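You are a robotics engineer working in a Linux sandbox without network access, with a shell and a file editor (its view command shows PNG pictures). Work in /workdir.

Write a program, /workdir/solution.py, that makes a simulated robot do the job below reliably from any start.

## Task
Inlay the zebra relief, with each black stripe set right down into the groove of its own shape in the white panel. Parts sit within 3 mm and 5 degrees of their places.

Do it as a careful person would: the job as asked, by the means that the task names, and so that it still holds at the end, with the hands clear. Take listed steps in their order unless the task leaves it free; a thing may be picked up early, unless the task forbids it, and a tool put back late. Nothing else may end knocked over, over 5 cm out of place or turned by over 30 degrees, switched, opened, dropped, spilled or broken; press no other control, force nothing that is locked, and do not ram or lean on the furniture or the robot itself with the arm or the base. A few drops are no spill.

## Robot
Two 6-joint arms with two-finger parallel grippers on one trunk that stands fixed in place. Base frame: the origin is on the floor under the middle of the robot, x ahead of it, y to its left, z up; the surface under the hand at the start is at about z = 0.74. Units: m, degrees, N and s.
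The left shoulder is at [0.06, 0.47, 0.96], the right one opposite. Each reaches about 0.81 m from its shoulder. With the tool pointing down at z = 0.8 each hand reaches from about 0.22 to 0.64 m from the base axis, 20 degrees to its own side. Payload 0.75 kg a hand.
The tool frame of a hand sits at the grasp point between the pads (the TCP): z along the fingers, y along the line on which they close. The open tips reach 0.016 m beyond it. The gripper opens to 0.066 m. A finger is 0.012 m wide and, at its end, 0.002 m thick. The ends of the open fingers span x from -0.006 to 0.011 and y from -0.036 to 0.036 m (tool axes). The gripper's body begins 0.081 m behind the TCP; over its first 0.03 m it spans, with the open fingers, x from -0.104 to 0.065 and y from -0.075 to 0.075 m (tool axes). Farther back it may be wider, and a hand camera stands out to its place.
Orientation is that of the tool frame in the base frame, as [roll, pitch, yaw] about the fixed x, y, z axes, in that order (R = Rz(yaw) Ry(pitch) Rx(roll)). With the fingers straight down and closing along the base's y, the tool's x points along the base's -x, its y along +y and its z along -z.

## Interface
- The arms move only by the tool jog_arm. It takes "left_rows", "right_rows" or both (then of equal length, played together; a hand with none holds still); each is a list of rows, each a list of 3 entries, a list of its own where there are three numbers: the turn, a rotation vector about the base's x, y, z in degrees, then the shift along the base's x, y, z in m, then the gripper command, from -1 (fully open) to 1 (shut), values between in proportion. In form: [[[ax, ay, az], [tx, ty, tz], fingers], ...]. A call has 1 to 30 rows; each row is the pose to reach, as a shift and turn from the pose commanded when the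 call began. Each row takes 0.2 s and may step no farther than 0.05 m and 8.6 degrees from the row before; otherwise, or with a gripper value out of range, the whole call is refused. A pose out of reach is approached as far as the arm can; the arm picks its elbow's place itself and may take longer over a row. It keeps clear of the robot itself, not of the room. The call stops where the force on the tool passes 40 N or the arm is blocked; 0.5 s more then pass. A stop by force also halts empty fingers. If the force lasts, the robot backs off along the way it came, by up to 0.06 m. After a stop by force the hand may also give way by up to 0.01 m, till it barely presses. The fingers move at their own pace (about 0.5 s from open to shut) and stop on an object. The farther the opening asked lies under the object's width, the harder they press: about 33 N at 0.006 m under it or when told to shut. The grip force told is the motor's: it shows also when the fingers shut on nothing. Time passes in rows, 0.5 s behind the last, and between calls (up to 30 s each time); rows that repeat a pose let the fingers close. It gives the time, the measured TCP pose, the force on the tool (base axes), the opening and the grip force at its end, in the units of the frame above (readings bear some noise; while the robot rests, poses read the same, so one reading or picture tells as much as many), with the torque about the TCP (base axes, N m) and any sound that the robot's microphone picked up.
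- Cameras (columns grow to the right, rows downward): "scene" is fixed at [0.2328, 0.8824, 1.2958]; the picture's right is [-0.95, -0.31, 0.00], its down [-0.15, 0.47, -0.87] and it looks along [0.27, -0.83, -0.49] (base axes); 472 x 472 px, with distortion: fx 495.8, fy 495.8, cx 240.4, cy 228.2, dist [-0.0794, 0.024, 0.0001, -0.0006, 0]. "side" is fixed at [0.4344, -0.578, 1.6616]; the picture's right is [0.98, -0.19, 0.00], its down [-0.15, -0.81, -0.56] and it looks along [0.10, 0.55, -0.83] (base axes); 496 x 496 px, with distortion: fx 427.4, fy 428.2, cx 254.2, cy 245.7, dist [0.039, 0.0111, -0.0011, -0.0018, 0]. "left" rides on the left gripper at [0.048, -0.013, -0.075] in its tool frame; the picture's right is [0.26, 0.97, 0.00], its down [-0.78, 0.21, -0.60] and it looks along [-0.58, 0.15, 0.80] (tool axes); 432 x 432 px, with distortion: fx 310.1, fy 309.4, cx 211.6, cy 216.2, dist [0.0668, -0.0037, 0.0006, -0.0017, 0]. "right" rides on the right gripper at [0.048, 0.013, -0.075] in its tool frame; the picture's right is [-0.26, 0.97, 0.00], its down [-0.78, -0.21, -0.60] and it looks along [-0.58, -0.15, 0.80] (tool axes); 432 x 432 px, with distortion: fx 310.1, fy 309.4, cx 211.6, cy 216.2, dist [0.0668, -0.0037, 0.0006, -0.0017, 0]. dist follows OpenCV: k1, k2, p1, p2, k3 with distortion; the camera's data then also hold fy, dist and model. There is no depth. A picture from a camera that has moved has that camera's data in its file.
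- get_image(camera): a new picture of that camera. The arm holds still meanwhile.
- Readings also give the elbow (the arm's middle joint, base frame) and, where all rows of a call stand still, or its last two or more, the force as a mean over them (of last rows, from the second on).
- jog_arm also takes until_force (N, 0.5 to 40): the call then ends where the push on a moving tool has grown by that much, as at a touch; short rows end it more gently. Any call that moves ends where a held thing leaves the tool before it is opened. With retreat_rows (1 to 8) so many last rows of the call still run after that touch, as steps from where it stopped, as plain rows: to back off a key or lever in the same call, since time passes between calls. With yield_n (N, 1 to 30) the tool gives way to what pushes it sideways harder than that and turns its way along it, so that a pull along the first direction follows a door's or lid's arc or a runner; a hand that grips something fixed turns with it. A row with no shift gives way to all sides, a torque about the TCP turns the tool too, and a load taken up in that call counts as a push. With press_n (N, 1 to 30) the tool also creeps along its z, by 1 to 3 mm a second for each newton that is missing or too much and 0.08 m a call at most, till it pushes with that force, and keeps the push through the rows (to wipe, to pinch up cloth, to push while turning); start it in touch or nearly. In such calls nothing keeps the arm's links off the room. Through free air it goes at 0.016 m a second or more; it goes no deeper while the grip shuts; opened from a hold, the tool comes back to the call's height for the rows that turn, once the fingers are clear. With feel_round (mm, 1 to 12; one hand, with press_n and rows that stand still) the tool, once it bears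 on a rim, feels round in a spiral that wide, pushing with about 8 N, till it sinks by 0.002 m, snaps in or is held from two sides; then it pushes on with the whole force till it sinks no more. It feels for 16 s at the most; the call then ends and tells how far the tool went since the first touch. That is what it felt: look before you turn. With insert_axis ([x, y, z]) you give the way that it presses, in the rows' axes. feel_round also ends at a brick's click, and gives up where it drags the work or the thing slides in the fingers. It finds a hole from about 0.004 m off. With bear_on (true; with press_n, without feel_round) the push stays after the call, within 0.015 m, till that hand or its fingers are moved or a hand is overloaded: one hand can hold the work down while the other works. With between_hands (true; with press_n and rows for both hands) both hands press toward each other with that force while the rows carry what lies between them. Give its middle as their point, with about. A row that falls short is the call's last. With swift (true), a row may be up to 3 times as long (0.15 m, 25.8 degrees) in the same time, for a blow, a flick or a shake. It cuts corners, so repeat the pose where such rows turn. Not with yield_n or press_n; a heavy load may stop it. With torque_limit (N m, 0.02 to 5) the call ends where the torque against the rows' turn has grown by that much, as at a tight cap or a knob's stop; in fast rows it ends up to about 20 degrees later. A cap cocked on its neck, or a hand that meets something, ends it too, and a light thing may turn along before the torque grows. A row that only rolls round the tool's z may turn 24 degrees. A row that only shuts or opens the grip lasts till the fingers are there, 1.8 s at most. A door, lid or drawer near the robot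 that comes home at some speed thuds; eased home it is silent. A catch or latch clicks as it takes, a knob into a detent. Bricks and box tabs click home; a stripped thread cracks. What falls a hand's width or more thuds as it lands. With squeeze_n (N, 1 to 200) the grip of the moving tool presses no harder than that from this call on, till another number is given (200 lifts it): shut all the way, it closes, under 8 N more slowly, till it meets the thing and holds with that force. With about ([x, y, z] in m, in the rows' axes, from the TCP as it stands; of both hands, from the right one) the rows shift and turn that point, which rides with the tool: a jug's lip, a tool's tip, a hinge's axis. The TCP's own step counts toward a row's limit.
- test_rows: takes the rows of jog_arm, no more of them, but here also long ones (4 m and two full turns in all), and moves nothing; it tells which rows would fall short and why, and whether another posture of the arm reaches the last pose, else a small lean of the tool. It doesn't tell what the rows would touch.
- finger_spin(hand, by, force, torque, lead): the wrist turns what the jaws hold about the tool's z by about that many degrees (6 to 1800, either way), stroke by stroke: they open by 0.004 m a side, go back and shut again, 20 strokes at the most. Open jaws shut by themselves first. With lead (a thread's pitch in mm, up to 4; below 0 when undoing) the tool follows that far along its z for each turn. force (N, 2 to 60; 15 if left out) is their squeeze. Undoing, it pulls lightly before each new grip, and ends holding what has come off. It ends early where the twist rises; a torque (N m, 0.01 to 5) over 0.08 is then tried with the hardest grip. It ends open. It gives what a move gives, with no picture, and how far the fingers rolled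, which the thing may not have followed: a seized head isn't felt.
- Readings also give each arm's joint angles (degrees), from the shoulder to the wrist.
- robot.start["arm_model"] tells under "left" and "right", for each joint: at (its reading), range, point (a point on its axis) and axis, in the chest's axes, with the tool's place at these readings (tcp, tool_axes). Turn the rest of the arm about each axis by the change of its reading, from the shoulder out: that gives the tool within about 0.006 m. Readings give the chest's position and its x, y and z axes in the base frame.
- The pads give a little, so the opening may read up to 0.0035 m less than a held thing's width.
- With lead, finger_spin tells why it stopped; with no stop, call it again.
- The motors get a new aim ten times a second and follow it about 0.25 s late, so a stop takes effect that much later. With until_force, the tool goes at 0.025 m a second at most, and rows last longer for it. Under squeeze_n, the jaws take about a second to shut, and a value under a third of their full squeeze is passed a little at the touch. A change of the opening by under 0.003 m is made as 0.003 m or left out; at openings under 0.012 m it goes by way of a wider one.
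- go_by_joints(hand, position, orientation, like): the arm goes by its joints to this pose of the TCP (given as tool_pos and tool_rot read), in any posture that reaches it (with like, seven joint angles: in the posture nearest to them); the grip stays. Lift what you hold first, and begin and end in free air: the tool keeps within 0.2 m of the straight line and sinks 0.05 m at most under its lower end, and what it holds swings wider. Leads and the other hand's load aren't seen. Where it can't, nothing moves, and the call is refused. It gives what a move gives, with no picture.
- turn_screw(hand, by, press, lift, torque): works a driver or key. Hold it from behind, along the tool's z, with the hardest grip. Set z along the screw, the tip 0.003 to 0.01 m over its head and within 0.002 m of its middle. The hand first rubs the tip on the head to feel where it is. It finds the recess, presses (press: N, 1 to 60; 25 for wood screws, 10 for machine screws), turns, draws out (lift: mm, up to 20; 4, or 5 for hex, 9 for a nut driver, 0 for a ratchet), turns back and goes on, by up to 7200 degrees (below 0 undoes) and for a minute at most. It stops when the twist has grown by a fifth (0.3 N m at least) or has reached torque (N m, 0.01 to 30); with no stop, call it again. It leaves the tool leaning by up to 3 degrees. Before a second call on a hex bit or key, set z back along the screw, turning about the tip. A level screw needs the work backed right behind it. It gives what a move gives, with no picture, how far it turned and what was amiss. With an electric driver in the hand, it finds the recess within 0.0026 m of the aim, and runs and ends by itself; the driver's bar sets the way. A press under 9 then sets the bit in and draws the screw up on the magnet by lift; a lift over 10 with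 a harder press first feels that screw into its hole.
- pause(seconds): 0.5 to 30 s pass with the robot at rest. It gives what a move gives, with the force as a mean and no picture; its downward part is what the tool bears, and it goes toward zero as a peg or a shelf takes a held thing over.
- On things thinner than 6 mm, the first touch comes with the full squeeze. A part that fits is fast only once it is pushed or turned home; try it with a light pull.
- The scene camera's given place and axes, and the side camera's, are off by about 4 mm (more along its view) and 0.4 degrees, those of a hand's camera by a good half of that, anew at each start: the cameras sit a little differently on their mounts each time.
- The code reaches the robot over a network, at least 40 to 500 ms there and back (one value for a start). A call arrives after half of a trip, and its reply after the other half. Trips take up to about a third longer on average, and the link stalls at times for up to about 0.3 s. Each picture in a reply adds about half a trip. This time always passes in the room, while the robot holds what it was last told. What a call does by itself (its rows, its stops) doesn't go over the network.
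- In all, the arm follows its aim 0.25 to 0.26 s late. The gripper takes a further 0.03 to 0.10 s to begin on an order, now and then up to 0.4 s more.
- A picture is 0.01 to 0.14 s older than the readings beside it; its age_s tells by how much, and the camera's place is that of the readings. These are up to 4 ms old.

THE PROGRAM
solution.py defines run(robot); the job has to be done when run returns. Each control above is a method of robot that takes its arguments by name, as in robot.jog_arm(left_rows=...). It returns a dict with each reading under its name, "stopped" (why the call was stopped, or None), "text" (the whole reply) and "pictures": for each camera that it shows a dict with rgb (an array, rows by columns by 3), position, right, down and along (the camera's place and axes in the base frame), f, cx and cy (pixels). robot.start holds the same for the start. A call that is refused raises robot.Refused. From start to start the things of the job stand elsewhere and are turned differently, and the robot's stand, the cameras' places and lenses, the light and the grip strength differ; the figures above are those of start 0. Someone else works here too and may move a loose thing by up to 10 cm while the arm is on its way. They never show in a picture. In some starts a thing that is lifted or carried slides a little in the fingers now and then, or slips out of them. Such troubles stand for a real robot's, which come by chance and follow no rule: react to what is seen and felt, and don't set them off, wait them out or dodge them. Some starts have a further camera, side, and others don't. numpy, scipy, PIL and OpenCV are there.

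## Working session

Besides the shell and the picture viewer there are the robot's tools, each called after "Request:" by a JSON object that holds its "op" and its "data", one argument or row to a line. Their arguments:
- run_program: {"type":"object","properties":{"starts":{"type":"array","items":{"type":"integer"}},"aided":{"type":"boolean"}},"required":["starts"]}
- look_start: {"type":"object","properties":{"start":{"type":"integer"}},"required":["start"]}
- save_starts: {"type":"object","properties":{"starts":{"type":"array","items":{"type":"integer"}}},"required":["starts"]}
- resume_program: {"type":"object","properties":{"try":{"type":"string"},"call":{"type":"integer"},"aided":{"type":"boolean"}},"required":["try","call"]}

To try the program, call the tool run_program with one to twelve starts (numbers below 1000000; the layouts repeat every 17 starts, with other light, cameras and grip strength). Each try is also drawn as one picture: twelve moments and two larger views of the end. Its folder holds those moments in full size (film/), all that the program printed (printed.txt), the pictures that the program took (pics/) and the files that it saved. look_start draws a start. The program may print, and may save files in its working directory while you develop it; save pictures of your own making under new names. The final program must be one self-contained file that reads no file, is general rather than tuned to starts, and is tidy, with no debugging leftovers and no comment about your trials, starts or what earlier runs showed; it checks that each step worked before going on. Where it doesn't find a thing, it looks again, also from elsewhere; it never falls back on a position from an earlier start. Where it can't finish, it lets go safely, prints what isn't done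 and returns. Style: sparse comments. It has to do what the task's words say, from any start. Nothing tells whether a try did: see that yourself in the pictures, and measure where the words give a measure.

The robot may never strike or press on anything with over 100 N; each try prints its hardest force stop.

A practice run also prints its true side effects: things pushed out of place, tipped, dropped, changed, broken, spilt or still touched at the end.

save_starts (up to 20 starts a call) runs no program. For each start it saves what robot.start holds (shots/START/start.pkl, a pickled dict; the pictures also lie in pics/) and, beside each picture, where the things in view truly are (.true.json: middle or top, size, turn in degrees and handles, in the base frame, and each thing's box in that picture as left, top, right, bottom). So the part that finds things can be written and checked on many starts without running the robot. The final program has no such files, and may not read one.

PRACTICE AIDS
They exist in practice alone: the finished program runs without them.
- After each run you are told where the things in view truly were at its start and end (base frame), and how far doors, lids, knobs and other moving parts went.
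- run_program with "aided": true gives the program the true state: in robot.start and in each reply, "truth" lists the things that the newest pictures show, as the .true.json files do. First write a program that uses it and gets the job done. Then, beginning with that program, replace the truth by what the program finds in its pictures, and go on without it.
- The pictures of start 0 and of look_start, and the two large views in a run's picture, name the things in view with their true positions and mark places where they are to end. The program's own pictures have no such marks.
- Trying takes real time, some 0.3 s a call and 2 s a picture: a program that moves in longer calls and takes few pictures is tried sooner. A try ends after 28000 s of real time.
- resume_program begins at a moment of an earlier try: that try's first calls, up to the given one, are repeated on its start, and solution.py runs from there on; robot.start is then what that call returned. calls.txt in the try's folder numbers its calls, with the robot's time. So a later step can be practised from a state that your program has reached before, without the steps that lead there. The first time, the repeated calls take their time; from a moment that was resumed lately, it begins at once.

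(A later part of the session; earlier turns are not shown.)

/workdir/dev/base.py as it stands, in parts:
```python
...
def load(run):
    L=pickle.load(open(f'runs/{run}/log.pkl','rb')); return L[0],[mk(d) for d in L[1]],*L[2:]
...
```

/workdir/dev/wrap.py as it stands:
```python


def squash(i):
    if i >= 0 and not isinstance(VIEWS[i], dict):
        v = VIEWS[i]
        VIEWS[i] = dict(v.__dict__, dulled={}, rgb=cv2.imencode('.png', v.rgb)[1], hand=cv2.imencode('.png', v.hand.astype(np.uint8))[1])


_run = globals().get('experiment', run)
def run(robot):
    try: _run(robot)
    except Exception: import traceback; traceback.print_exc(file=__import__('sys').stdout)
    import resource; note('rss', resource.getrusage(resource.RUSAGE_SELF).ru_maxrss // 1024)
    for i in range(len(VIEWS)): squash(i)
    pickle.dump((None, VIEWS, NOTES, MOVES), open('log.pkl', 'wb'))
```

Request:
{"op": "run_program", "data": {
  "starts": [141,143,144,146,148,150,152]
}}

```text
start 141: the program ran to its end; ended at 857 s after 331 calls; force stops 0; side effects: none; picture: runs/033_start141/film.png
truly, at the start (base frame, m): zebra stripe middle [0.613, 0.261, 0.749], turned 9.0 degrees; zebra stripe middle [0.486, 0.297, 0.749], turned 17.0 degrees; zebra stripe middle [0.548, -0.221, 0.749], turned -10.0 degrees; zebra stripe middle [0.542, 0.425, 0.749], turned -133.0 degrees; zebra stripe middle [0.361, -0.24, 0.749], turned -125.0 degrees; zebra stripe middle [0.445, -0.387, 0.749], turned -134.0 degrees; zebra stripe middle [0.629, -0.318, 0.749], turned 72.0 degrees; zebra stripe middle [0.442, 0.299, 0.749], turned 77.0 degrees; zebra stripe middle [0.347, 0.33, 0.749], turned -50.0 degrees; zebra stripe middle [0.445, 0.401, 0.749], turned 85.0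 degrees; zebra stripe middle [0.366, -0.09, 0.749], turned -96.0 degrees; zebra stripe middle [0.644, -0.199, 0.749], turned -132.0 degrees; zebra stripe middle [0.462, -0.244, 0.749], turned 92.0 degrees; grooved panel middle [0.542, 0.055, 0.751], turned -90.0 degrees
truly, at the end (base frame, m): zebra stripe middle [0.613, 0.261, 0.749], turned 9.0 degrees; zebra stripe middle [0.515, 0.396, 0.767], turned -125.0 degrees; zebra stripe middle [0.548, -0.221, 0.749], turned -10.0 degrees; zebra stripe middle [0.563, 0.349, 0.749], turned -138.0 degrees; zebra stripe middle [0.383, -0.176, 0.749], turned -103.0 degrees; zebra stripe middle [0.504, -0.35, 0.749], turned 147.0 degrees; zebra stripe middle [0.407, -0.314, 0.749], turned 121.0 degrees; zebra stripe middle [0.483, 0.241, 0.749], turned -137.0 degrees; zebra stripe middle [0.347, 0.33, 0.749], turned -50.0 degrees; zebra stripe middle [0.477, 0.403, 0.749], turned -16.0 degrees; zebra stripe middle [0.379, 0.385, 0.749], turned 121.0 degrees; zebra stripe middle [0.644, -0.199, 0.749], turned -132.0 degrees; zebra stripe middle [0.462, -0.244, 0.749], turned 92.0 degrees; flower heart middle [0.362, -0.505, 0.747], turned -90.0 degrees; small petal ring middle [0.432, -0.5, 0.744], turned -90.0 degrees; flower heart middle [0.362, -0.585, 0.747], turned -90.0 degrees
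Setback: the left arm was stopped: stopped in row 5 (left hand): the held thing left the tool; the commanded pose is now the measured one.
Traceback (most recent call last):
  File "solution.py", line 1678, in experiment
    b.search(arm, index, tips(goal))
    ~~~~~~~~^^^^^^^^^^^^^^^^^^^^^^^^
  File "solution.py", line 1216, in search
    views = [self.look_from(arm, arm.vantage(point, distance, self.bearing(arm, point) + np.array(yaws) * DEG))
             ~~~~~~~~~~~~~~^^^^^^^^^^^^^^^^^^^^^^^^^^^^^^^^^^^^^^^^^^^^^^^^^^^^^^^^^^^^^^^^^^^^^^^^^^^^^^^^^^^^
  File "solution.py", line 1122, in look_from
    arm.travel(tool)
    ~~~~~~~~~~^^^^^^
  File "solution.py", line 833, in travel
    self.follow([*rise, *across, *fall])
    ~~~~~~~~~~~^^^^^^^^^^^^^^^^^^^^^^^^^
  File "solution.py", line 788, in follow
    self.send(aims + aims[-1:], touching, shut_rows)
    ~~~~~~~~~^^^^^^^^^^^^^^^^^^^^^^^^^^^^^^^^^^^^^^^
  File "solution.py", line 772, in send
    raise Trouble(f"the {self.side} arm was stopped: {reply['stopped'] or 'out of reach'}")
<run_path>.Trouble: the left arm was stopped: out of reach

During handling of the above exception, another exception occurred:

Traceback (most recent call last):
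  File "solution.py", line 1696, in run
    try: _run(robot)
         ~~~~^^^^^^^
  File "solution.py", line 1681, in experiment
    if index not in L.poses(): b.search(arm, index, p)
                               ~~~~~~~~^^^^^^^^^^^^^^^
  File "solution.py", line 1216, in search
    views = [self.look_from(arm, arm.vantage(point, distance, self.bearing(arm, point) + np.array(yaws) * DEG))
             ~~~~~~~~~~~~~~^^^^^^^^^^^^^^^^^^^^^^^^^^^^^^^^^^^^^^^^^^^^^^^^^^^^^^^^^^^^^^^^^^^^^^^^^^^^^^^^^^^^
  File "solution.py", line 1122, in look_from
    arm.travel(tool)
    ~~~~~~~~~~^^^^^^
  File "solution.py", line 833, in travel
    self.follow([*rise, *across, *fall])
    ~~~~~~~~~~~^^^^^^^^^^^^^^^^^^^^^^^^^
  File "solution.py", line 788, in follow
    self.send(aims + aims[-1:], touching, shut_rows)
    ~~~~~~~~~^^^^^^^^^^^^^^^^^^^^^^^^^^^^^^^^^^^^^^^
  File "solution.py", line 772, in send
    raise Trouble(f"the {self.side} arm was stopped: {reply['stopped'] or 'out of reach'}")
<run_path>.Trouble: the left arm was stopped: out of reach

start 143: the program ran to its end; ended at 880 s after 386 calls; force stops 0; side effects: none; picture: runs/033_start143/film.png
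truly, at the start (base frame, m): zebra stripe middle [0.592, 0.24, 0.749], turned 80.0 degrees; zebra stripe middle [0.489, 0.29, 0.749], turned 14.0 degrees; zebra stripe middle [0.645, -0.242, 0.749], turned -24.0 degrees; zebra stripe middle [0.653, 0.335, 0.749], turned -10.0 degrees; zebra stripe middle [0.362, -0.181, 0.749], turned -95.0 degrees; zebra stripe middle [0.51, -0.33, 0.749], turned 98.0 degrees; zebra stripe middle [0.571, -0.366, 0.749], turned 92.0 degrees; zebra stripe middle [0.43, 0.32, 0.749], turned 81.0 degrees; zebra stripe middle [0.362, 0.319, 0.749], turned -98.0 degrees; zebra stripe middle [0.516, 0.405, 0.749], turned -124.0 degrees; zebra stripe middle [0.508, -0.2, 0.749], turned -94.0 degrees; zebra stripe middle [0.607, -0.142, 0.749], turned 6.0 degrees; zebra stripe middle [0.459, -0.233, 0.749], turned 88.0 degrees; grooved panel middle [0.542, 0.055, 0.751], turned -90.0 degrees
truly, at the end (base frame, m): zebra stripe middle [0.413, 0.376, 0.749], turned 36.0 degrees; zebra stripe middle [0.517, 0.261, 0.749], turned -13.0 degrees; zebra stripe middle [0.611, 0.214, 0.749], turned -155.0 degrees; zebra stripe middle [0.623, 0.036, 0.749], turned -37.0 degrees; zebra stripe middle [0.437, -0.18, 0.749], turned -109.0 degrees; zebra stripe middle [0.612, 0.386, 0.749], turned 178.0 degrees; zebra stripe middle [0.4, -0.319, 0.749], turned -30.0 degrees; zebra stripe middle [0.445, 0.281, 0.749], turned 120.0 degrees; zebra stripe middle [0.369, 0.28, 0.749], turned -46.0 degrees; zebra stripe middle [0.516, 0.405, 0.749], turned -124.0 degrees; zebra stripe middle [0.508, -0.2, 0.749], turned -94.0 degrees; zebra stripe middle [0.575, -0.256, 0.749], turned -31.0 degrees; zebra stripe middle [0.459, -0.233, 0.749], turned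 88.0 degrees; small petal ring middle [0.432, -0.5, 0.744], turned -90.0 degrees; flower heart middle [0.362, -0.505, 0.747], turned -90.0 degrees; wide petal ring middle [0.517, -0.495, 0.744], turned -90.0 degrees

start 144: the program ran to its end; ended at 1142 s after 444 calls; force stops 0; side effects: none; picture: runs/033_start144/film.png
truly, at the start (base frame, m): zebra stripe middle [0.575, 0.26, 0.749], turned 141.0 degrees; zebra stripe middle [0.446, 0.295, 0.749], turned 11.0 degrees; zebra stripe middle [0.499, -0.195, 0.749], turned 6.0 degrees; zebra stripe middle [0.565, 0.386, 0.749], turned -35.0 degrees; zebra stripe middle [0.321, -0.235, 0.749], turned 94.0 degrees; zebra stripe middle [0.355, -0.41, 0.749], turned 114.0 degrees; zebra stripe middle [0.664, -0.387, 0.749], turned -60.0 degrees; zebra stripe middle [0.326, 0.241, 0.749], turned 54.0 degrees; zebra stripe middle [0.313, 0.36, 0.749], turned -117.0 degrees; zebra stripe middle [0.432, 0.426, 0.749], turned 102.0 degrees; zebra stripe middle [0.438, -0.227, 0.749], turned -97.0 degrees; zebra stripe middle [0.613, -0.2, 0.749], turned -112.0 degrees; zebra stripe middle [0.389, -0.24, 0.749], turned 96.0 degrees; grooved panel middle [0.492, 0.055, 0.751], turned -90.0 degrees
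truly, at the end (base frame, m): zebra stripe middle [0.575, 0.26, 0.749], turned 141.0 degrees; zebra stripe middle [0.49, 0.352, 0.749], turned -88.0 degrees; zebra stripe middle [0.36, 0.338, 0.749], turned -30.0 degrees; zebra stripe middle [0.501, -0.462, 0.749], turned -110.0 degrees; zebra stripe middle [0.645, -0.134, 0.749], turned -55.0 degrees; zebra stripe middle [0.355, -0.41, 0.749], turned 114.0 degrees; zebra stripe middle [0.502, -0.207, 0.749], turned 58.0 degrees; zebra stripe middle [0.424, 0.406, 0.749], turned 179.0 degrees; zebra stripe middle [0.396, -0.164, 0.749], turned 177.0 degrees; zebra stripe middle [0.52, 0.378, 0.749], turned -31.0 degrees; zebra stripe middle [0.438, -0.227, 0.749], turned -97.0 degrees; zebra stripe middle [0.538, -0.303, 0.749], turned -35.0 degrees; zebra stripe middle [0.389, -0.24, 0.749], turned 96.0 degrees; wide petal ring middle [0.471, -0.5, 0.744], turned -89.0 degrees; small petal ring middle [0.382, -0.5, 0.744], turned -90.0 degrees; calyx middle [0.567, -0.49, 0.744], turned -90.0 degrees

start 146: the program ran to its end; ended at 1409 s after 563 calls; force stops 0; side effects: none; picture: runs/033_start146/film.png
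truly, at the start (base frame, m): zebra stripe middle [0.586, 0.232, 0.749], turned -94.0 degrees; zebra stripe middle [0.527, 0.349, 0.749], turned 12.0 degrees; zebra stripe middle [0.554, -0.246, 0.749], turned -16.0 degrees; zebra stripe middle [0.632, 0.317, 0.749], turned -14.0 degrees; zebra stripe middle [0.377, -0.229, 0.749], turned 77.0 degrees; zebra stripe middle [0.63, -0.274, 0.749], turned 174.0 degrees; zebra stripe middle [0.534, -0.381, 0.749], turned -58.0 degrees; zebra stripe middle [0.439, 0.276, 0.749], turned 73.0 degrees; zebra stripe middle [0.355, 0.355, 0.749], turned 62.0 degrees; zebra stripe middle [0.45, 0.419, 0.749], turned 90.0 degrees; zebra stripe middle [0.497, -0.162, 0.749], turned -82.0 degrees; zebra stripe middle [0.634, -0.182, 0.749], turned 116.0 degrees; zebra stripe middle [0.456, -0.289, 0.749], turned 83.0 degrees; grooved panel middle [0.542, 0.055, 0.751], turned -90.0 degrees
truly, at the end (base frame, m): zebra stripe middle [0.586, 0.232, 0.749], turned -94.0 degrees; zebra stripe middle [0.369, -0.357, 0.749], turned -28.0 degrees; zebra stripe middle [0.593, -0.191, 0.749], turned 86.0 degrees; zebra stripe middle [0.508, 0.344, 0.768], turned -129.0 degrees; zebra stripe middle [0.591, -0.262, 0.749], turned 142.0 degrees; zebra stripe middle [0.54, -0.329, 0.749], turned 148.0 degrees; zebra stripe middle [0.38, -0.145, 0.749], turned 154.0 degrees; zebra stripe middle [0.439, 0.276, 0.749], turned 73.0 degrees; zebra stripe middle [0.501, 0.373, 0.749], turned -131.0 degrees; zebra stripe middle [0.375, -0.244, 0.749], turned -121.0 degrees; zebra stripe middle [0.5, -0.162, 0.749], turned -76.0 degrees; zebra stripe middle [0.589, -0.134, 0.749], turned -158.0 degrees; zebra stripe middle [0.456, -0.289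, 0.749], turned 83.0 degrees; wide petal ring middle [0.517, -0.495, 0.744], turned -90.0 degrees; calyx middle [0.617, -0.49, 0.744], turned -90.0 degrees; small petal ring middle [0.432, -0.5, 0.744], turned -90.0 degrees

start 148: the program ran to its end; ended at 844 s after 371 calls; force stops 0; side effects: none; picture: runs/033_start148/film.png
truly, at the start (base frame, m): zebra stripe middle [0.602, 0.317, 0.749], turned 36.0 degrees; zebra stripe middle [0.484, 0.332, 0.749], turned 14.0 degrees; zebra stripe middle [0.564, -0.172, 0.749], turned -3.0 degrees; zebra stripe middle [0.648, 0.449, 0.749], turned -139.0 degrees; zebra stripe middle [0.371, -0.168, 0.749], turned -99.0 degrees; zebra stripe middle [0.664, -0.208, 0.749], turned -152.0 degrees; zebra stripe middle [0.59, -0.322, 0.749], turned -89.0 degrees; zebra stripe middle [0.425, 0.303, 0.749], turned 106.0 degrees; zebra stripe middle [0.374, 0.421, 0.749], turned 95.0 degrees; zebra stripe middle [0.507, 0.465, 0.749], turned 77.0 degrees; zebra stripe middle [0.511, -0.123, 0.749], turned -79.0 degrees; zebra stripe middle [0.634, -0.106, 0.749], turned 45.0 degrees; zebra stripe middle [0.358, -0.307, 0.749], turned -106.0 degrees; grooved panel middle [0.542, 0.105, 0.751], turned -90.0 degrees
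truly, at the end (base frame, m): zebra stripe middle [0.556, 0.39, 0.749], turned 133.0 degrees; zebra stripe middle [0.631, -0.311, 0.749], turned -60.0 degrees; zebra stripe middle [0.564, -0.172, 0.749], turned -3.0 degrees; zebra stripe middle [0.622, -0.209, 0.749], turned 119.0 degrees; zebra stripe middle [0.411, -0.153, 0.749], turned -109.0 degrees; zebra stripe middle [0.458, -0.206, 0.749], turned 144.0 degrees; zebra stripe middle [0.534, -0.338, 0.749], turned -102.0 degrees; zebra stripe middle [0.397, 0.268, 0.746], turned -175.0 degrees; zebra stripe middle [0.374, 0.421, 0.749], turned 95.0 degrees; zebra stripe middle [0.47, 0.446, 0.749], turned 154.0 degrees; zebra stripe middle [0.511, -0.123, 0.749], turned -79.0 degrees; zebra stripe middle [0.485, -0.292, 0.749], turned -5.0 degrees; zebra stripe middle [0.358, -0.307, 0.749], turned -106.0 degrees; calyx middle [0.617, -0.44, 0.744], turned -90.0 degrees; wide petal ring middle [0.517, -0.445, 0.744], turned -90.0 degrees; calyx middle [0.627, -0.535, 0.744], turned -90.0 degrees

start 150: the program ran to its end; ended at 954 s after 421 calls; force stops 0; side effects: none; picture: runs/033_start150/film.png
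truly, at the start (base frame, m): zebra stripe middle [0.69, 0.28, 0.749], turned -106.0 degrees; zebra stripe middle [0.511, 0.313, 0.749], turned -5.0 degrees; zebra stripe middle [0.639, -0.252, 0.749], turned -6.0 degrees; zebra stripe middle [0.668, 0.39, 0.749], turned 5.0 degrees; zebra stripe middle [0.371, -0.27, 0.749], turned 64.0 degrees; zebra stripe middle [0.544, -0.261, 0.749], turned -75.0 degrees; zebra stripe middle [0.612, -0.374, 0.749], turned -104.0 degrees; zebra stripe middle [0.445, 0.271, 0.749], turned 99.0 degrees; zebra stripe middle [0.384, 0.354, 0.749], turned 90.0 degrees; zebra stripe middle [0.443, 0.405, 0.749], turned 89.0 degrees; zebra stripe middle [0.386, -0.12, 0.749], turned -68.0 degrees; zebra stripe middle [0.632, -0.147, 0.749], turned -13.0 degrees; zebra stripe middle [0.454, -0.279, 0.749], turned 86.0 degrees; grooved panel middle [0.542, 0.055, 0.751], turned -90.0 degrees
truly, at the end (base frame, m): zebra stripe middle [0.69, 0.28, 0.749], turned -106.0 degrees; zebra stripe middle [0.556, 0.308, 0.749], turned -148.0 degrees; zebra stripe middle [0.639, -0.252, 0.749], turned -6.0 degrees; zebra stripe middle [0.548, -0.325, 0.749], turned 31.0 degrees; zebra stripe middle [0.457, -0.15, 0.749], turned -125.0 degrees; zebra stripe middle [0.37, -0.287, 0.749], turned 139.0 degrees; zebra stripe middle [0.361, -0.339, 0.749], turned 129.0 degrees; zebra stripe middle [0.528, 0.389, 0.749], turned 179.0 degrees; zebra stripe middle [0.371, 0.333, 0.749], turned -64.0 degrees; zebra stripe middle [0.47, 0.389, 0.749], turned 95.0 degrees; zebra stripe middle [0.61, 0.297, 0.749], turned -60.0 degrees; zebra stripe middle [0.538, -0.255, 0.749], turned -33.0 degrees; zebra stripe middle [0.454, -0.279, 0.749],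 turned 86.0 degrees; wide petal ring middle [0.517, -0.495, 0.744], turned -90.0 degrees; calyx middle [0.617, -0.49, 0.744], turned -90.0 degrees; small petal ring middle [0.432, -0.5, 0.744], turned -90.0 degrees

start 152: the program ran to its end; ended at 1251 s after 516 calls; force stops 0; side effects: zb stripe4 on the floor; zb stripe6 on the floor; picture: runs/033_start152/film.png
truly, at the start (base frame, m): zebra stripe middle [0.651, 0.27, 0.749], turned -5.0 degrees; zebra stripe middle [0.491, 0.279, 0.749], turned 17.0 degrees; zebra stripe middle [0.647, -0.254, 0.749], turned 14.0 degrees; zebra stripe middle [0.677, 0.413, 0.749], turned -42.0 degrees; zebra stripe middle [0.357, -0.236, 0.749], turned -131.0 degrees; zebra stripe middle [0.51, -0.166, 0.749], turned 121.0 degrees; zebra stripe middle [0.596, -0.369, 0.749], turned 141.0 degrees; zebra stripe middle [0.439, 0.275, 0.749], turned 78.0 degrees; zebra stripe middle [0.369, 0.339, 0.749], turned 70.0 degrees; zebra stripe middle [0.558, 0.402, 0.749], turned 65.0 degrees; zebra stripe middle [0.376, -0.064, 0.749], turned -66.0 degrees; zebra stripe middle [0.67, -0.164, 0.749], turned 0.0 degrees; zebra stripe middle [0.455, -0.288, 0.749], turned 94.0 degrees; grooved panel middle [0.542, 0.055, 0.751], turned -90.0 degrees
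truly, at the end (base frame, m): zebra stripe middle [0.419, 0.409, 0.749], turned -60.0 degrees; zebra stripe middle [0.526, -0.157, 0.749], turned -29.0 degrees; zebra stripe middle [0.632, 0.356, 0.749], turned 149.0 degrees; zebra stripe middle [0.198, 0.138, 0.031], turned -151.0 degrees; zebra stripe middle [0.368, -0.261, 0.749], turned -129.0 degrees; zebra stripe middle [0.279, 0.564, 0.009], turned -16.0 degrees; zebra stripe middle [0.596, -0.369, 0.749], turned 141.0 degrees; zebra stripe middle [0.371, 0.324, 0.749], turned 134.0 degrees; zebra stripe middle [0.551, -0.285, 0.749], turned 60.0 degrees; zebra stripe middle [0.587, 0.403, 0.749], turned -149.0 degrees; zebra stripe middle [0.467, 0.395, 0.749], turned -129.0 degrees; zebra stripe middle [0.67, -0.164, 0.749], turned 0.0 degrees; zebra stripe middle [0.455, -0.288, 0.749], turned 94.0 degrees; grooved panel middle [0.416, 0.055, 0.751], turned -88.0 degrees; zebra leaflet middle [0.784, 0.095, 0.873], turned -89.0 degrees; calyx middle [0.617, -0.49, 0.744], turned -90.0 degrees
```

```bash
cd /workdir; cat > dev/fa3.py <<'E'
import pickle,sys,glob,numpy as np
for f in sorted(glob.glob(f'runs/{sys.argv[1]}_*/log.pkl')):
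    N=pickle.load(open(f,'rb'))[2]
    print('==',f); line=''
    for t,v,k,*a in N:
        if k=='job' and a[1]=='SPOIL': print(line); line=f'{t:.0f}s #{a[0]}:'
        elif k=='job': line+=f' job{a[0]}'
        elif k=='fallen': line+=f' t{np.degrees(np.arccos(np.clip(a[1][2][2,2],-1,1))):.0f}(q{a[1][0]:.2f} n{a[1][1]} z{a[1][2][2,3]:.3f})' if a[1] else ' none'
        elif k=='handover': line+=f' HANDOVER[apart {a[1]:.0f}]'
        elif k=='take': line+=f' take{np.round(a[0],1)}'
        elif k=='took': line+=f' took {a[0]:.1f}/{a[1]:.1f}'
        elif k=='trouble': line+=f' !{a[1][:44]}'
        elif k=='STOP': line+=f' STOP{str(a)[:300]}' if 'left the tool' not in str(a) else ''
        elif k=='found' and line: line+=' SURVEY'
        elif k=='result': line+=f' => {a[1]} {a[2]}'
    print(line)
E
python dev/fa3.py 033
```

```text
== runs/033_start141/log.pkl
 job10
193s #6: t92(q0.75 n184 z0.748) t86(q0.79 n197 z0.747) job6 t86(q0.78 n193 z0.747) t86(q0.79 n202 z0.747) job6 t86(q0.78 n191 z0.747) t75(q0.64 n187 z0.746) job6 t2(q0.86 n226 z0.740) => ok 2
409s #3: t0(q0.78 n386 z0.741) => ok 0
446s #1: t90(q0.75 n298 z0.759) t90(q0.72 n307 z0.759) job1 t1(q0.69 n290 z0.741) => ok 0
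539s #9: t51(q0.78 n274 z0.747) t55(q0.74 n265 z0.747) job9 !the left arm was stopped: stopped in row 5 ( t1(q0.74 n279 z0.741) => ok 1
629s #7: t2(q0.81 n188 z0.741) => ok 0
675s #4: t1(q0.78 n438 z0.740) => ok 0
714s #5: t90(q0.68 n209 z0.751) t90(q0.71 n226 z0.752) job5 t1(q0.86 n269 z0.740) => ok 0
826s #1: STOP[None, ['left hand out of reach, approached as far as the arm can: row 7 (row 7: joint 5 at its end (1 is at the shoulder); short by 0.009 m and 2.0 degrees)']] !the left arm was stopped: out of reach STOP[None, ['left hand out of reach, approached as far as the arm can: row 1 (row 1: joint 5 at its end (1 is at the shoulder); short by 0.001 m and 3.0 degrees)']]
== runs/033_start143/log.pkl

141s #1: t0(q0.84 n372 z0.740) => ok 0
184s #0: t1(q0.87 n199 z0.740) => ok 0
214s #6: t76(q0.80 n207 z0.745) t76(q0.69 n191 z0.745) job6 t81(q0.80 n203 z0.746) t89(q0.74 n192 z0.747) job6 t1(q0.90 n219 z0.740) => ok 1
349s #2: t161(q0.66 n291 z0.758) t179(q0.68 n273 z0.758) job2 HANDOVER[apart 37] take[ 0.1 -0.3  1.4] took 12.4/11.4 => ok 0
458s #8: t1(q0.90 n448 z0.740) => ok 0
493s #4: t1(q0.81 n455 z0.741) => ok 0
528s #7: t84(q0.78 n205 z0.747) t90(q0.73 n187 z0.749) job7 t1(q0.89 n229 z0.740) => ok 0
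615s #3: t1(q0.82 n309 z0.739) => ok 0
655s #11: t92(q0.63 n187 z0.750) t92(q0.65 n233 z0.749) job11 t1(q0.89 n273 z0.740) => ok 0
742s #5: t178(q0.78 n260 z0.758) t179(q0.73 n241 z0.757) job5 HANDOVER[apart 32] take[ 0.7 -0.5  1. ] took 10.8/11.0 => ok 0
845s #4: t0(q0.83 n425 z0.741) => ok 0
== runs/033_start144/log.pkl
 job7
181s #2: t178(q0.75 n295 z0.757) t179(q0.66 n270 z0.758) job2 HANDOVER[apart 37] take[-1.  -1.   0.4] took 11.7/11.4 => ok 0
298s #3: t177(q0.67 n304 z0.757) t178(q0.69 n372 z0.757) job3 HANDOVER[apart 33] take[1.3 0.4 0.3] took 13.5/13.8 => ok 0
422s #11: t89(q0.73 n236 z0.749) t83(q0.63 n225 z0.748) job11 t2(q0.84 n278 z0.740) => ok 0
507s #9: t101(q0.68 n266 z0.752) t92(q0.76 n279 z0.750) job9 t1(q0.80 n284 z0.740) => ok 0
601s #7: t87(q0.83 n200 z0.748) t92(q0.78 n189 z0.749) job7 t85(q0.79 n194 z0.748) t95(q0.75 n190 z0.749) job7 t90(q0.80 n182 z0.748) t91(q0.80 n194 z0.749) job7 t84(q0.72 n160 z0.748) t91(q0.80 n194 z0.749) job7 t1(q0.84 n211 z0.741) => ok 3
862s #1: t0(q0.85 n344 z0.740) => ok 0
913s #6: t2(q0.91 n231 z0.740) => ok 0
961s #4: t2(q0.82 n369 z0.740) => ok 0
1007s #8: t3(q0.92 n291 z0.740) => ok 0
1049s #1: t0(q0.83 n351 z0.740) => ok 0
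1097s #3: t0(q0.81 n373 z0.740) => ok 0
== runs/033_start146/log.pkl

147s #1: t178(q0.72 n277 z0.757) t146(q0.52 n67 z0.775) job1 HANDOVER[apart 38] take[-0.1  0.4 -1.2] took 14.4/14.2 => ok 0
267s #4: t0(q0.78 n338 z0.740) => ok 0
314s #8: t144(q0.69 n128 z0.760) t177(q0.81 n166 z0.757) SURVEY t138(q0.78 n154 z0.765) t157(q0.68 n105 z0.758) SURVEY t143(q0.77 n148 z0.769) t180(q0.78 n189 z0.757) => lost 0
584s #6: t123(q0.83 n212 z0.754) t113(q0.71 n197 z0.753) job6 t88(q0.82 n184 z0.748) t89(q0.75 n187 z0.748) job6 t88(q0.80 n171 z0.748) t94(q0.70 n175 z0.749) job6 t1(q0.89 n213 z0.741) => ok 2
795s #3: t160(q0.47 n54 z0.756) SURVEY t136(q0.84 n149 z0.764) t11(q0.46 n118 z0.739) t159(q0.40 n92 z0.753) SURVEY t41(q0.82 n146 z0.759) t178(q0.64 n153 z0.757) t23(q0.38 n88 z0.773) => lost 0
1093s #5: t80(q0.78 n163 z0.752) t90(q0.72 n177 z0.753) job5 t1(q0.90 n268 z0.740) => ok 0
1190s #9: t178(q0.71 n247 z0.757) t167(q0.53 n218 z0.758) job9 HANDOVER[apart 40] take[ 1.4  1.8 -0.1] took 10.2/10.7 => ok 0
1301s #11: t1(q0.88 n277 z0.740) => ok 0
1338s #2: t0(q0.91 n321 z0.740) => ok 0
1376s #4: t0(q0.88 n469 z0.740) => ok 0
== runs/033_start148/log.pkl

128s #9: t85(q0.74 n279 z0.749) t87(q0.77 n296 z0.749) job9 t1(q0.84 n287 z0.741) => ok 0
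204s #11: t83(q0.73 n251 z0.748) t90(q0.81 n258 z0.749) job11 t1(q0.93 n272 z0.740) => ok 0
300s #0: t2(q0.80 n191 z0.740) => ok 0
343s #5: t90(q0.78 n253 z0.752) t91(q0.77 n247 z0.752) job5 t1(q0.89 n272 z0.740) => ok 0
423s #3: t177(q0.61 n295 z0.757) t179(q0.74 n343 z0.757) job3 HANDOVER[apart 59] take[-0.5 -0.8  0.4] took 13.9/12.0 => ok 0
532s #4: t1(q0.84 n463 z0.740) => ok 0
561s #1: t1(q0.76 n298 z0.741) => ok 0
608s #3: STOP[None, ['right hand out of reach, approached as far as the arm can: row 27 (row 27: joint 5 at its end (1 is at the shoulder); short by 0.004 m and 4.0 degrees)']] STOP[None, ['right hand out of reach, approached as far as the arm can: row 2 (row 2: joint 5 at its end (1 is at the shoulder); short by 0.004 m and 6.0 degrees)']] !the right arm was stopped: out of reach => ok 0
646s #6: !the fingers didn't get hold of stripe 6 t1(q0.90 n235 z0.739) => ok 0
678s #7: t60(q0.51 n140 z0.745) t73(q0.57 n142 z0.746) => ASTRAY 0
732s #1: t178(q0.71 n255 z0.757) t178(q0.68 n233 z0.757) job1 HANDOVER[apart 37] take[-6.2  0.3  1.1] took 13.9/14.2 => ok 0
== runs/033_start150/log.pkl
 job10
163s #4: t0(q0.90 n426 z0.741) => ok 0
202s #5: t89(q0.85 n264 z0.752) t91(q0.65 n210 z0.752) job5 t2(q0.90 n270 z0.740) => ok 0
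286s #5: t0(q0.90 n258 z0.740) => ok 0
322s #11: t90(q0.72 n216 z0.750) t87(q0.64 n209 z0.749) job11 t1(q0.91 n274 z0.740) => ok 0
407s #8: t0(q0.86 n457 z0.741) => ok 0
446s #1: t1(q0.81 n372 z0.740) => ok 0
482s #7: t93(q0.75 n177 z0.750) t95(q0.77 n188 z0.750) job7 t84(q0.75 n180 z0.748) t94(q0.81 n192 z0.750) job7 t2(q0.79 n185 z0.741) => ok 1
630s #6: t0(q0.93 n218 z0.740) => ok 0
663s #9: t0(q0.85 n310 z0.741) => ok 0
706s #3: t179(q0.72 n333 z0.758) t179(q0.73 n331 z0.758) job3 HANDOVER[apart 36] take[ 0.9  1.  -0.3] took 14.0/13.8 => ok 0
812s #4: t90(q0.70 n357 z0.759) t90(q0.67 n354 z0.759) job4 t90(q0.62 n348 z0.761) t90(q0.66 n355 z0.759) job4 t0(q0.90 n483 z0.740) => ok 1
== runs/033_start152/log.pkl
 job10
172s #1: !the fingers didn't get hold of stripe 1 t1(q0.88 n367 z0.741) => ok 0
196s #8: t175(q0.66 n382 z0.758) t177(q0.73 n395 z0.757) job8 HANDOVER[apart 37] take[-0.1  0.8 -0.1] took 13.2/13.4 => ok 0
318s #3: t0(q0.83 n372 z0.741) => ok 0
363s #0: t91(q0.72 n167 z0.750) t89(q0.75 n179 z0.750) job0 t3(q0.80 n210 z0.740) => ok 0
451s #2: t180(q0.77 n295 z0.757) t180(q0.66 n252 z0.757) job2 HANDOVER[apart 37] take[-4.1 -0.1  2. ] took 11.4/11.4 => ok 0
574s #9: t91(q0.74 n262 z0.750) t90(q0.81 n282 z0.750) job9 t1(q0.78 n265 z0.740) => ok 0
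685s #3: t131(q0.63 n146 z0.762) t16(q0.35 n29 z0.737) SURVEY t123(q0.35 n64 z0.759) t12(q0.46 n112 z0.737) SURVEY t123(q0.35 n67 z0.758) t99(q0.48 n194 z0.758) => lost 0
941s #7: t1(q0.93 n221 z0.741) => ok 0
975s #4: !the right arm was stopped: stopped in row 5  t0(q0.94 n472 z0.740) => ok 0
1008s #5: t179(q0.71 n229 z0.757) t177(q0.67 n220 z0.757) job5 HANDOVER[apart 34] take[-4.2 -3.1  1.9] took 11.1/11.0 t24(q0.70 n62 z0.746) t30(q0.86 n107 z0.743) => ASTRAY 1
1129s #1: t178(q0.76 n348 z0.758) t179(q0.78 n324 z0.758) job1 HANDOVER[apart 38] take[-1.6 -0.1  0.3] took 14.4/14.2 => ok 0
```

```bash
cd /workdir; ls; ls src dev | head -100; wc -l src/*.py; cat build.py
```

```text
build.py
dev
pics
runs
shots
solution.py
src
start0
view
dev:
an1.py
base.py
c1.pkl
c1.py
c2.py
ca1.py
ca2.py
ca3.py
ca4.py
ca5.py
crop.py
d1.py
d2.py
d3.py
dr1.py
dr2.py
dr3.py
eb1.py
eb2.py
eb3.py
f1.py
f2.py
f3.py
fa1.py
fa2.py
fa3.py
fake0.py
g1.py
h1.py
id1.py
id2.py
id3.py
id4.py
id5.py
id6.py
ih1.py
ih2.py
ih3.py
ih4.py
ih5.py
ih6.py
k1.pkl
k1.py
k2.py
k3.pkl
k3.py
k4.py
k5.py
kin.py
l1.py
l2.py
l3.py
lay.py
m1.py
m2.pkl
m2.py
m3.pkl
m3.py
m4.pkl
m4.py
m5.pkl
m5.py
mont.py
mv.py
notes.py
old_edges.txt
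p1.py
p2.py
pl1.py
pl2.py
pl3.py
plot.py
poly.pkl
q1.py
reach.py
rect0.npy
ri1.py
ri2.py
s1.py
s2.py
s3.py
s4.py
s5.py
sc1.py
se1.py
se2.py
sg1.py
sh1.pkl
sh1.py
sh2.pkl
sh2.py
show.py
si1.py
sl1.py
solution_final_026.py
solution_final_029.py
src_023
src_029
st1.py
   99 src/a_geom.py
  161 src/b_kit.py
  313 src/c_vision.py
   73 src/d_kin.py
  221 src/e_arm.py
  224 src/f_plan.py
  222 src/g_eyes.py
  329 src/h_work.py
 1642 total
import sys,glob
mode=sys.argv[1]; extra=sys.argv[2:]
files=sorted(glob.glob('src/[a-z]_*.py'))
s=''.join(open(f).read() for f in files)
if mode=='final':
    s=''.join(l for l in s.splitlines(True) if '#DBG' not in l)
else:
    s=s.replace('import cv2\n','import cv2, pickle, time\nLOG=[]\nimport numpy as np\nnp.set_printoptions(suppress=True,linewidth=200,precision=2)\n',1)
    s+=''.join(open(f).read() for f in extra+['dev/wrap.py'])
open('solution.py','w').write(s); compile(s,'solution.py','exec'); print(len(s.splitlines()),'lines')
```

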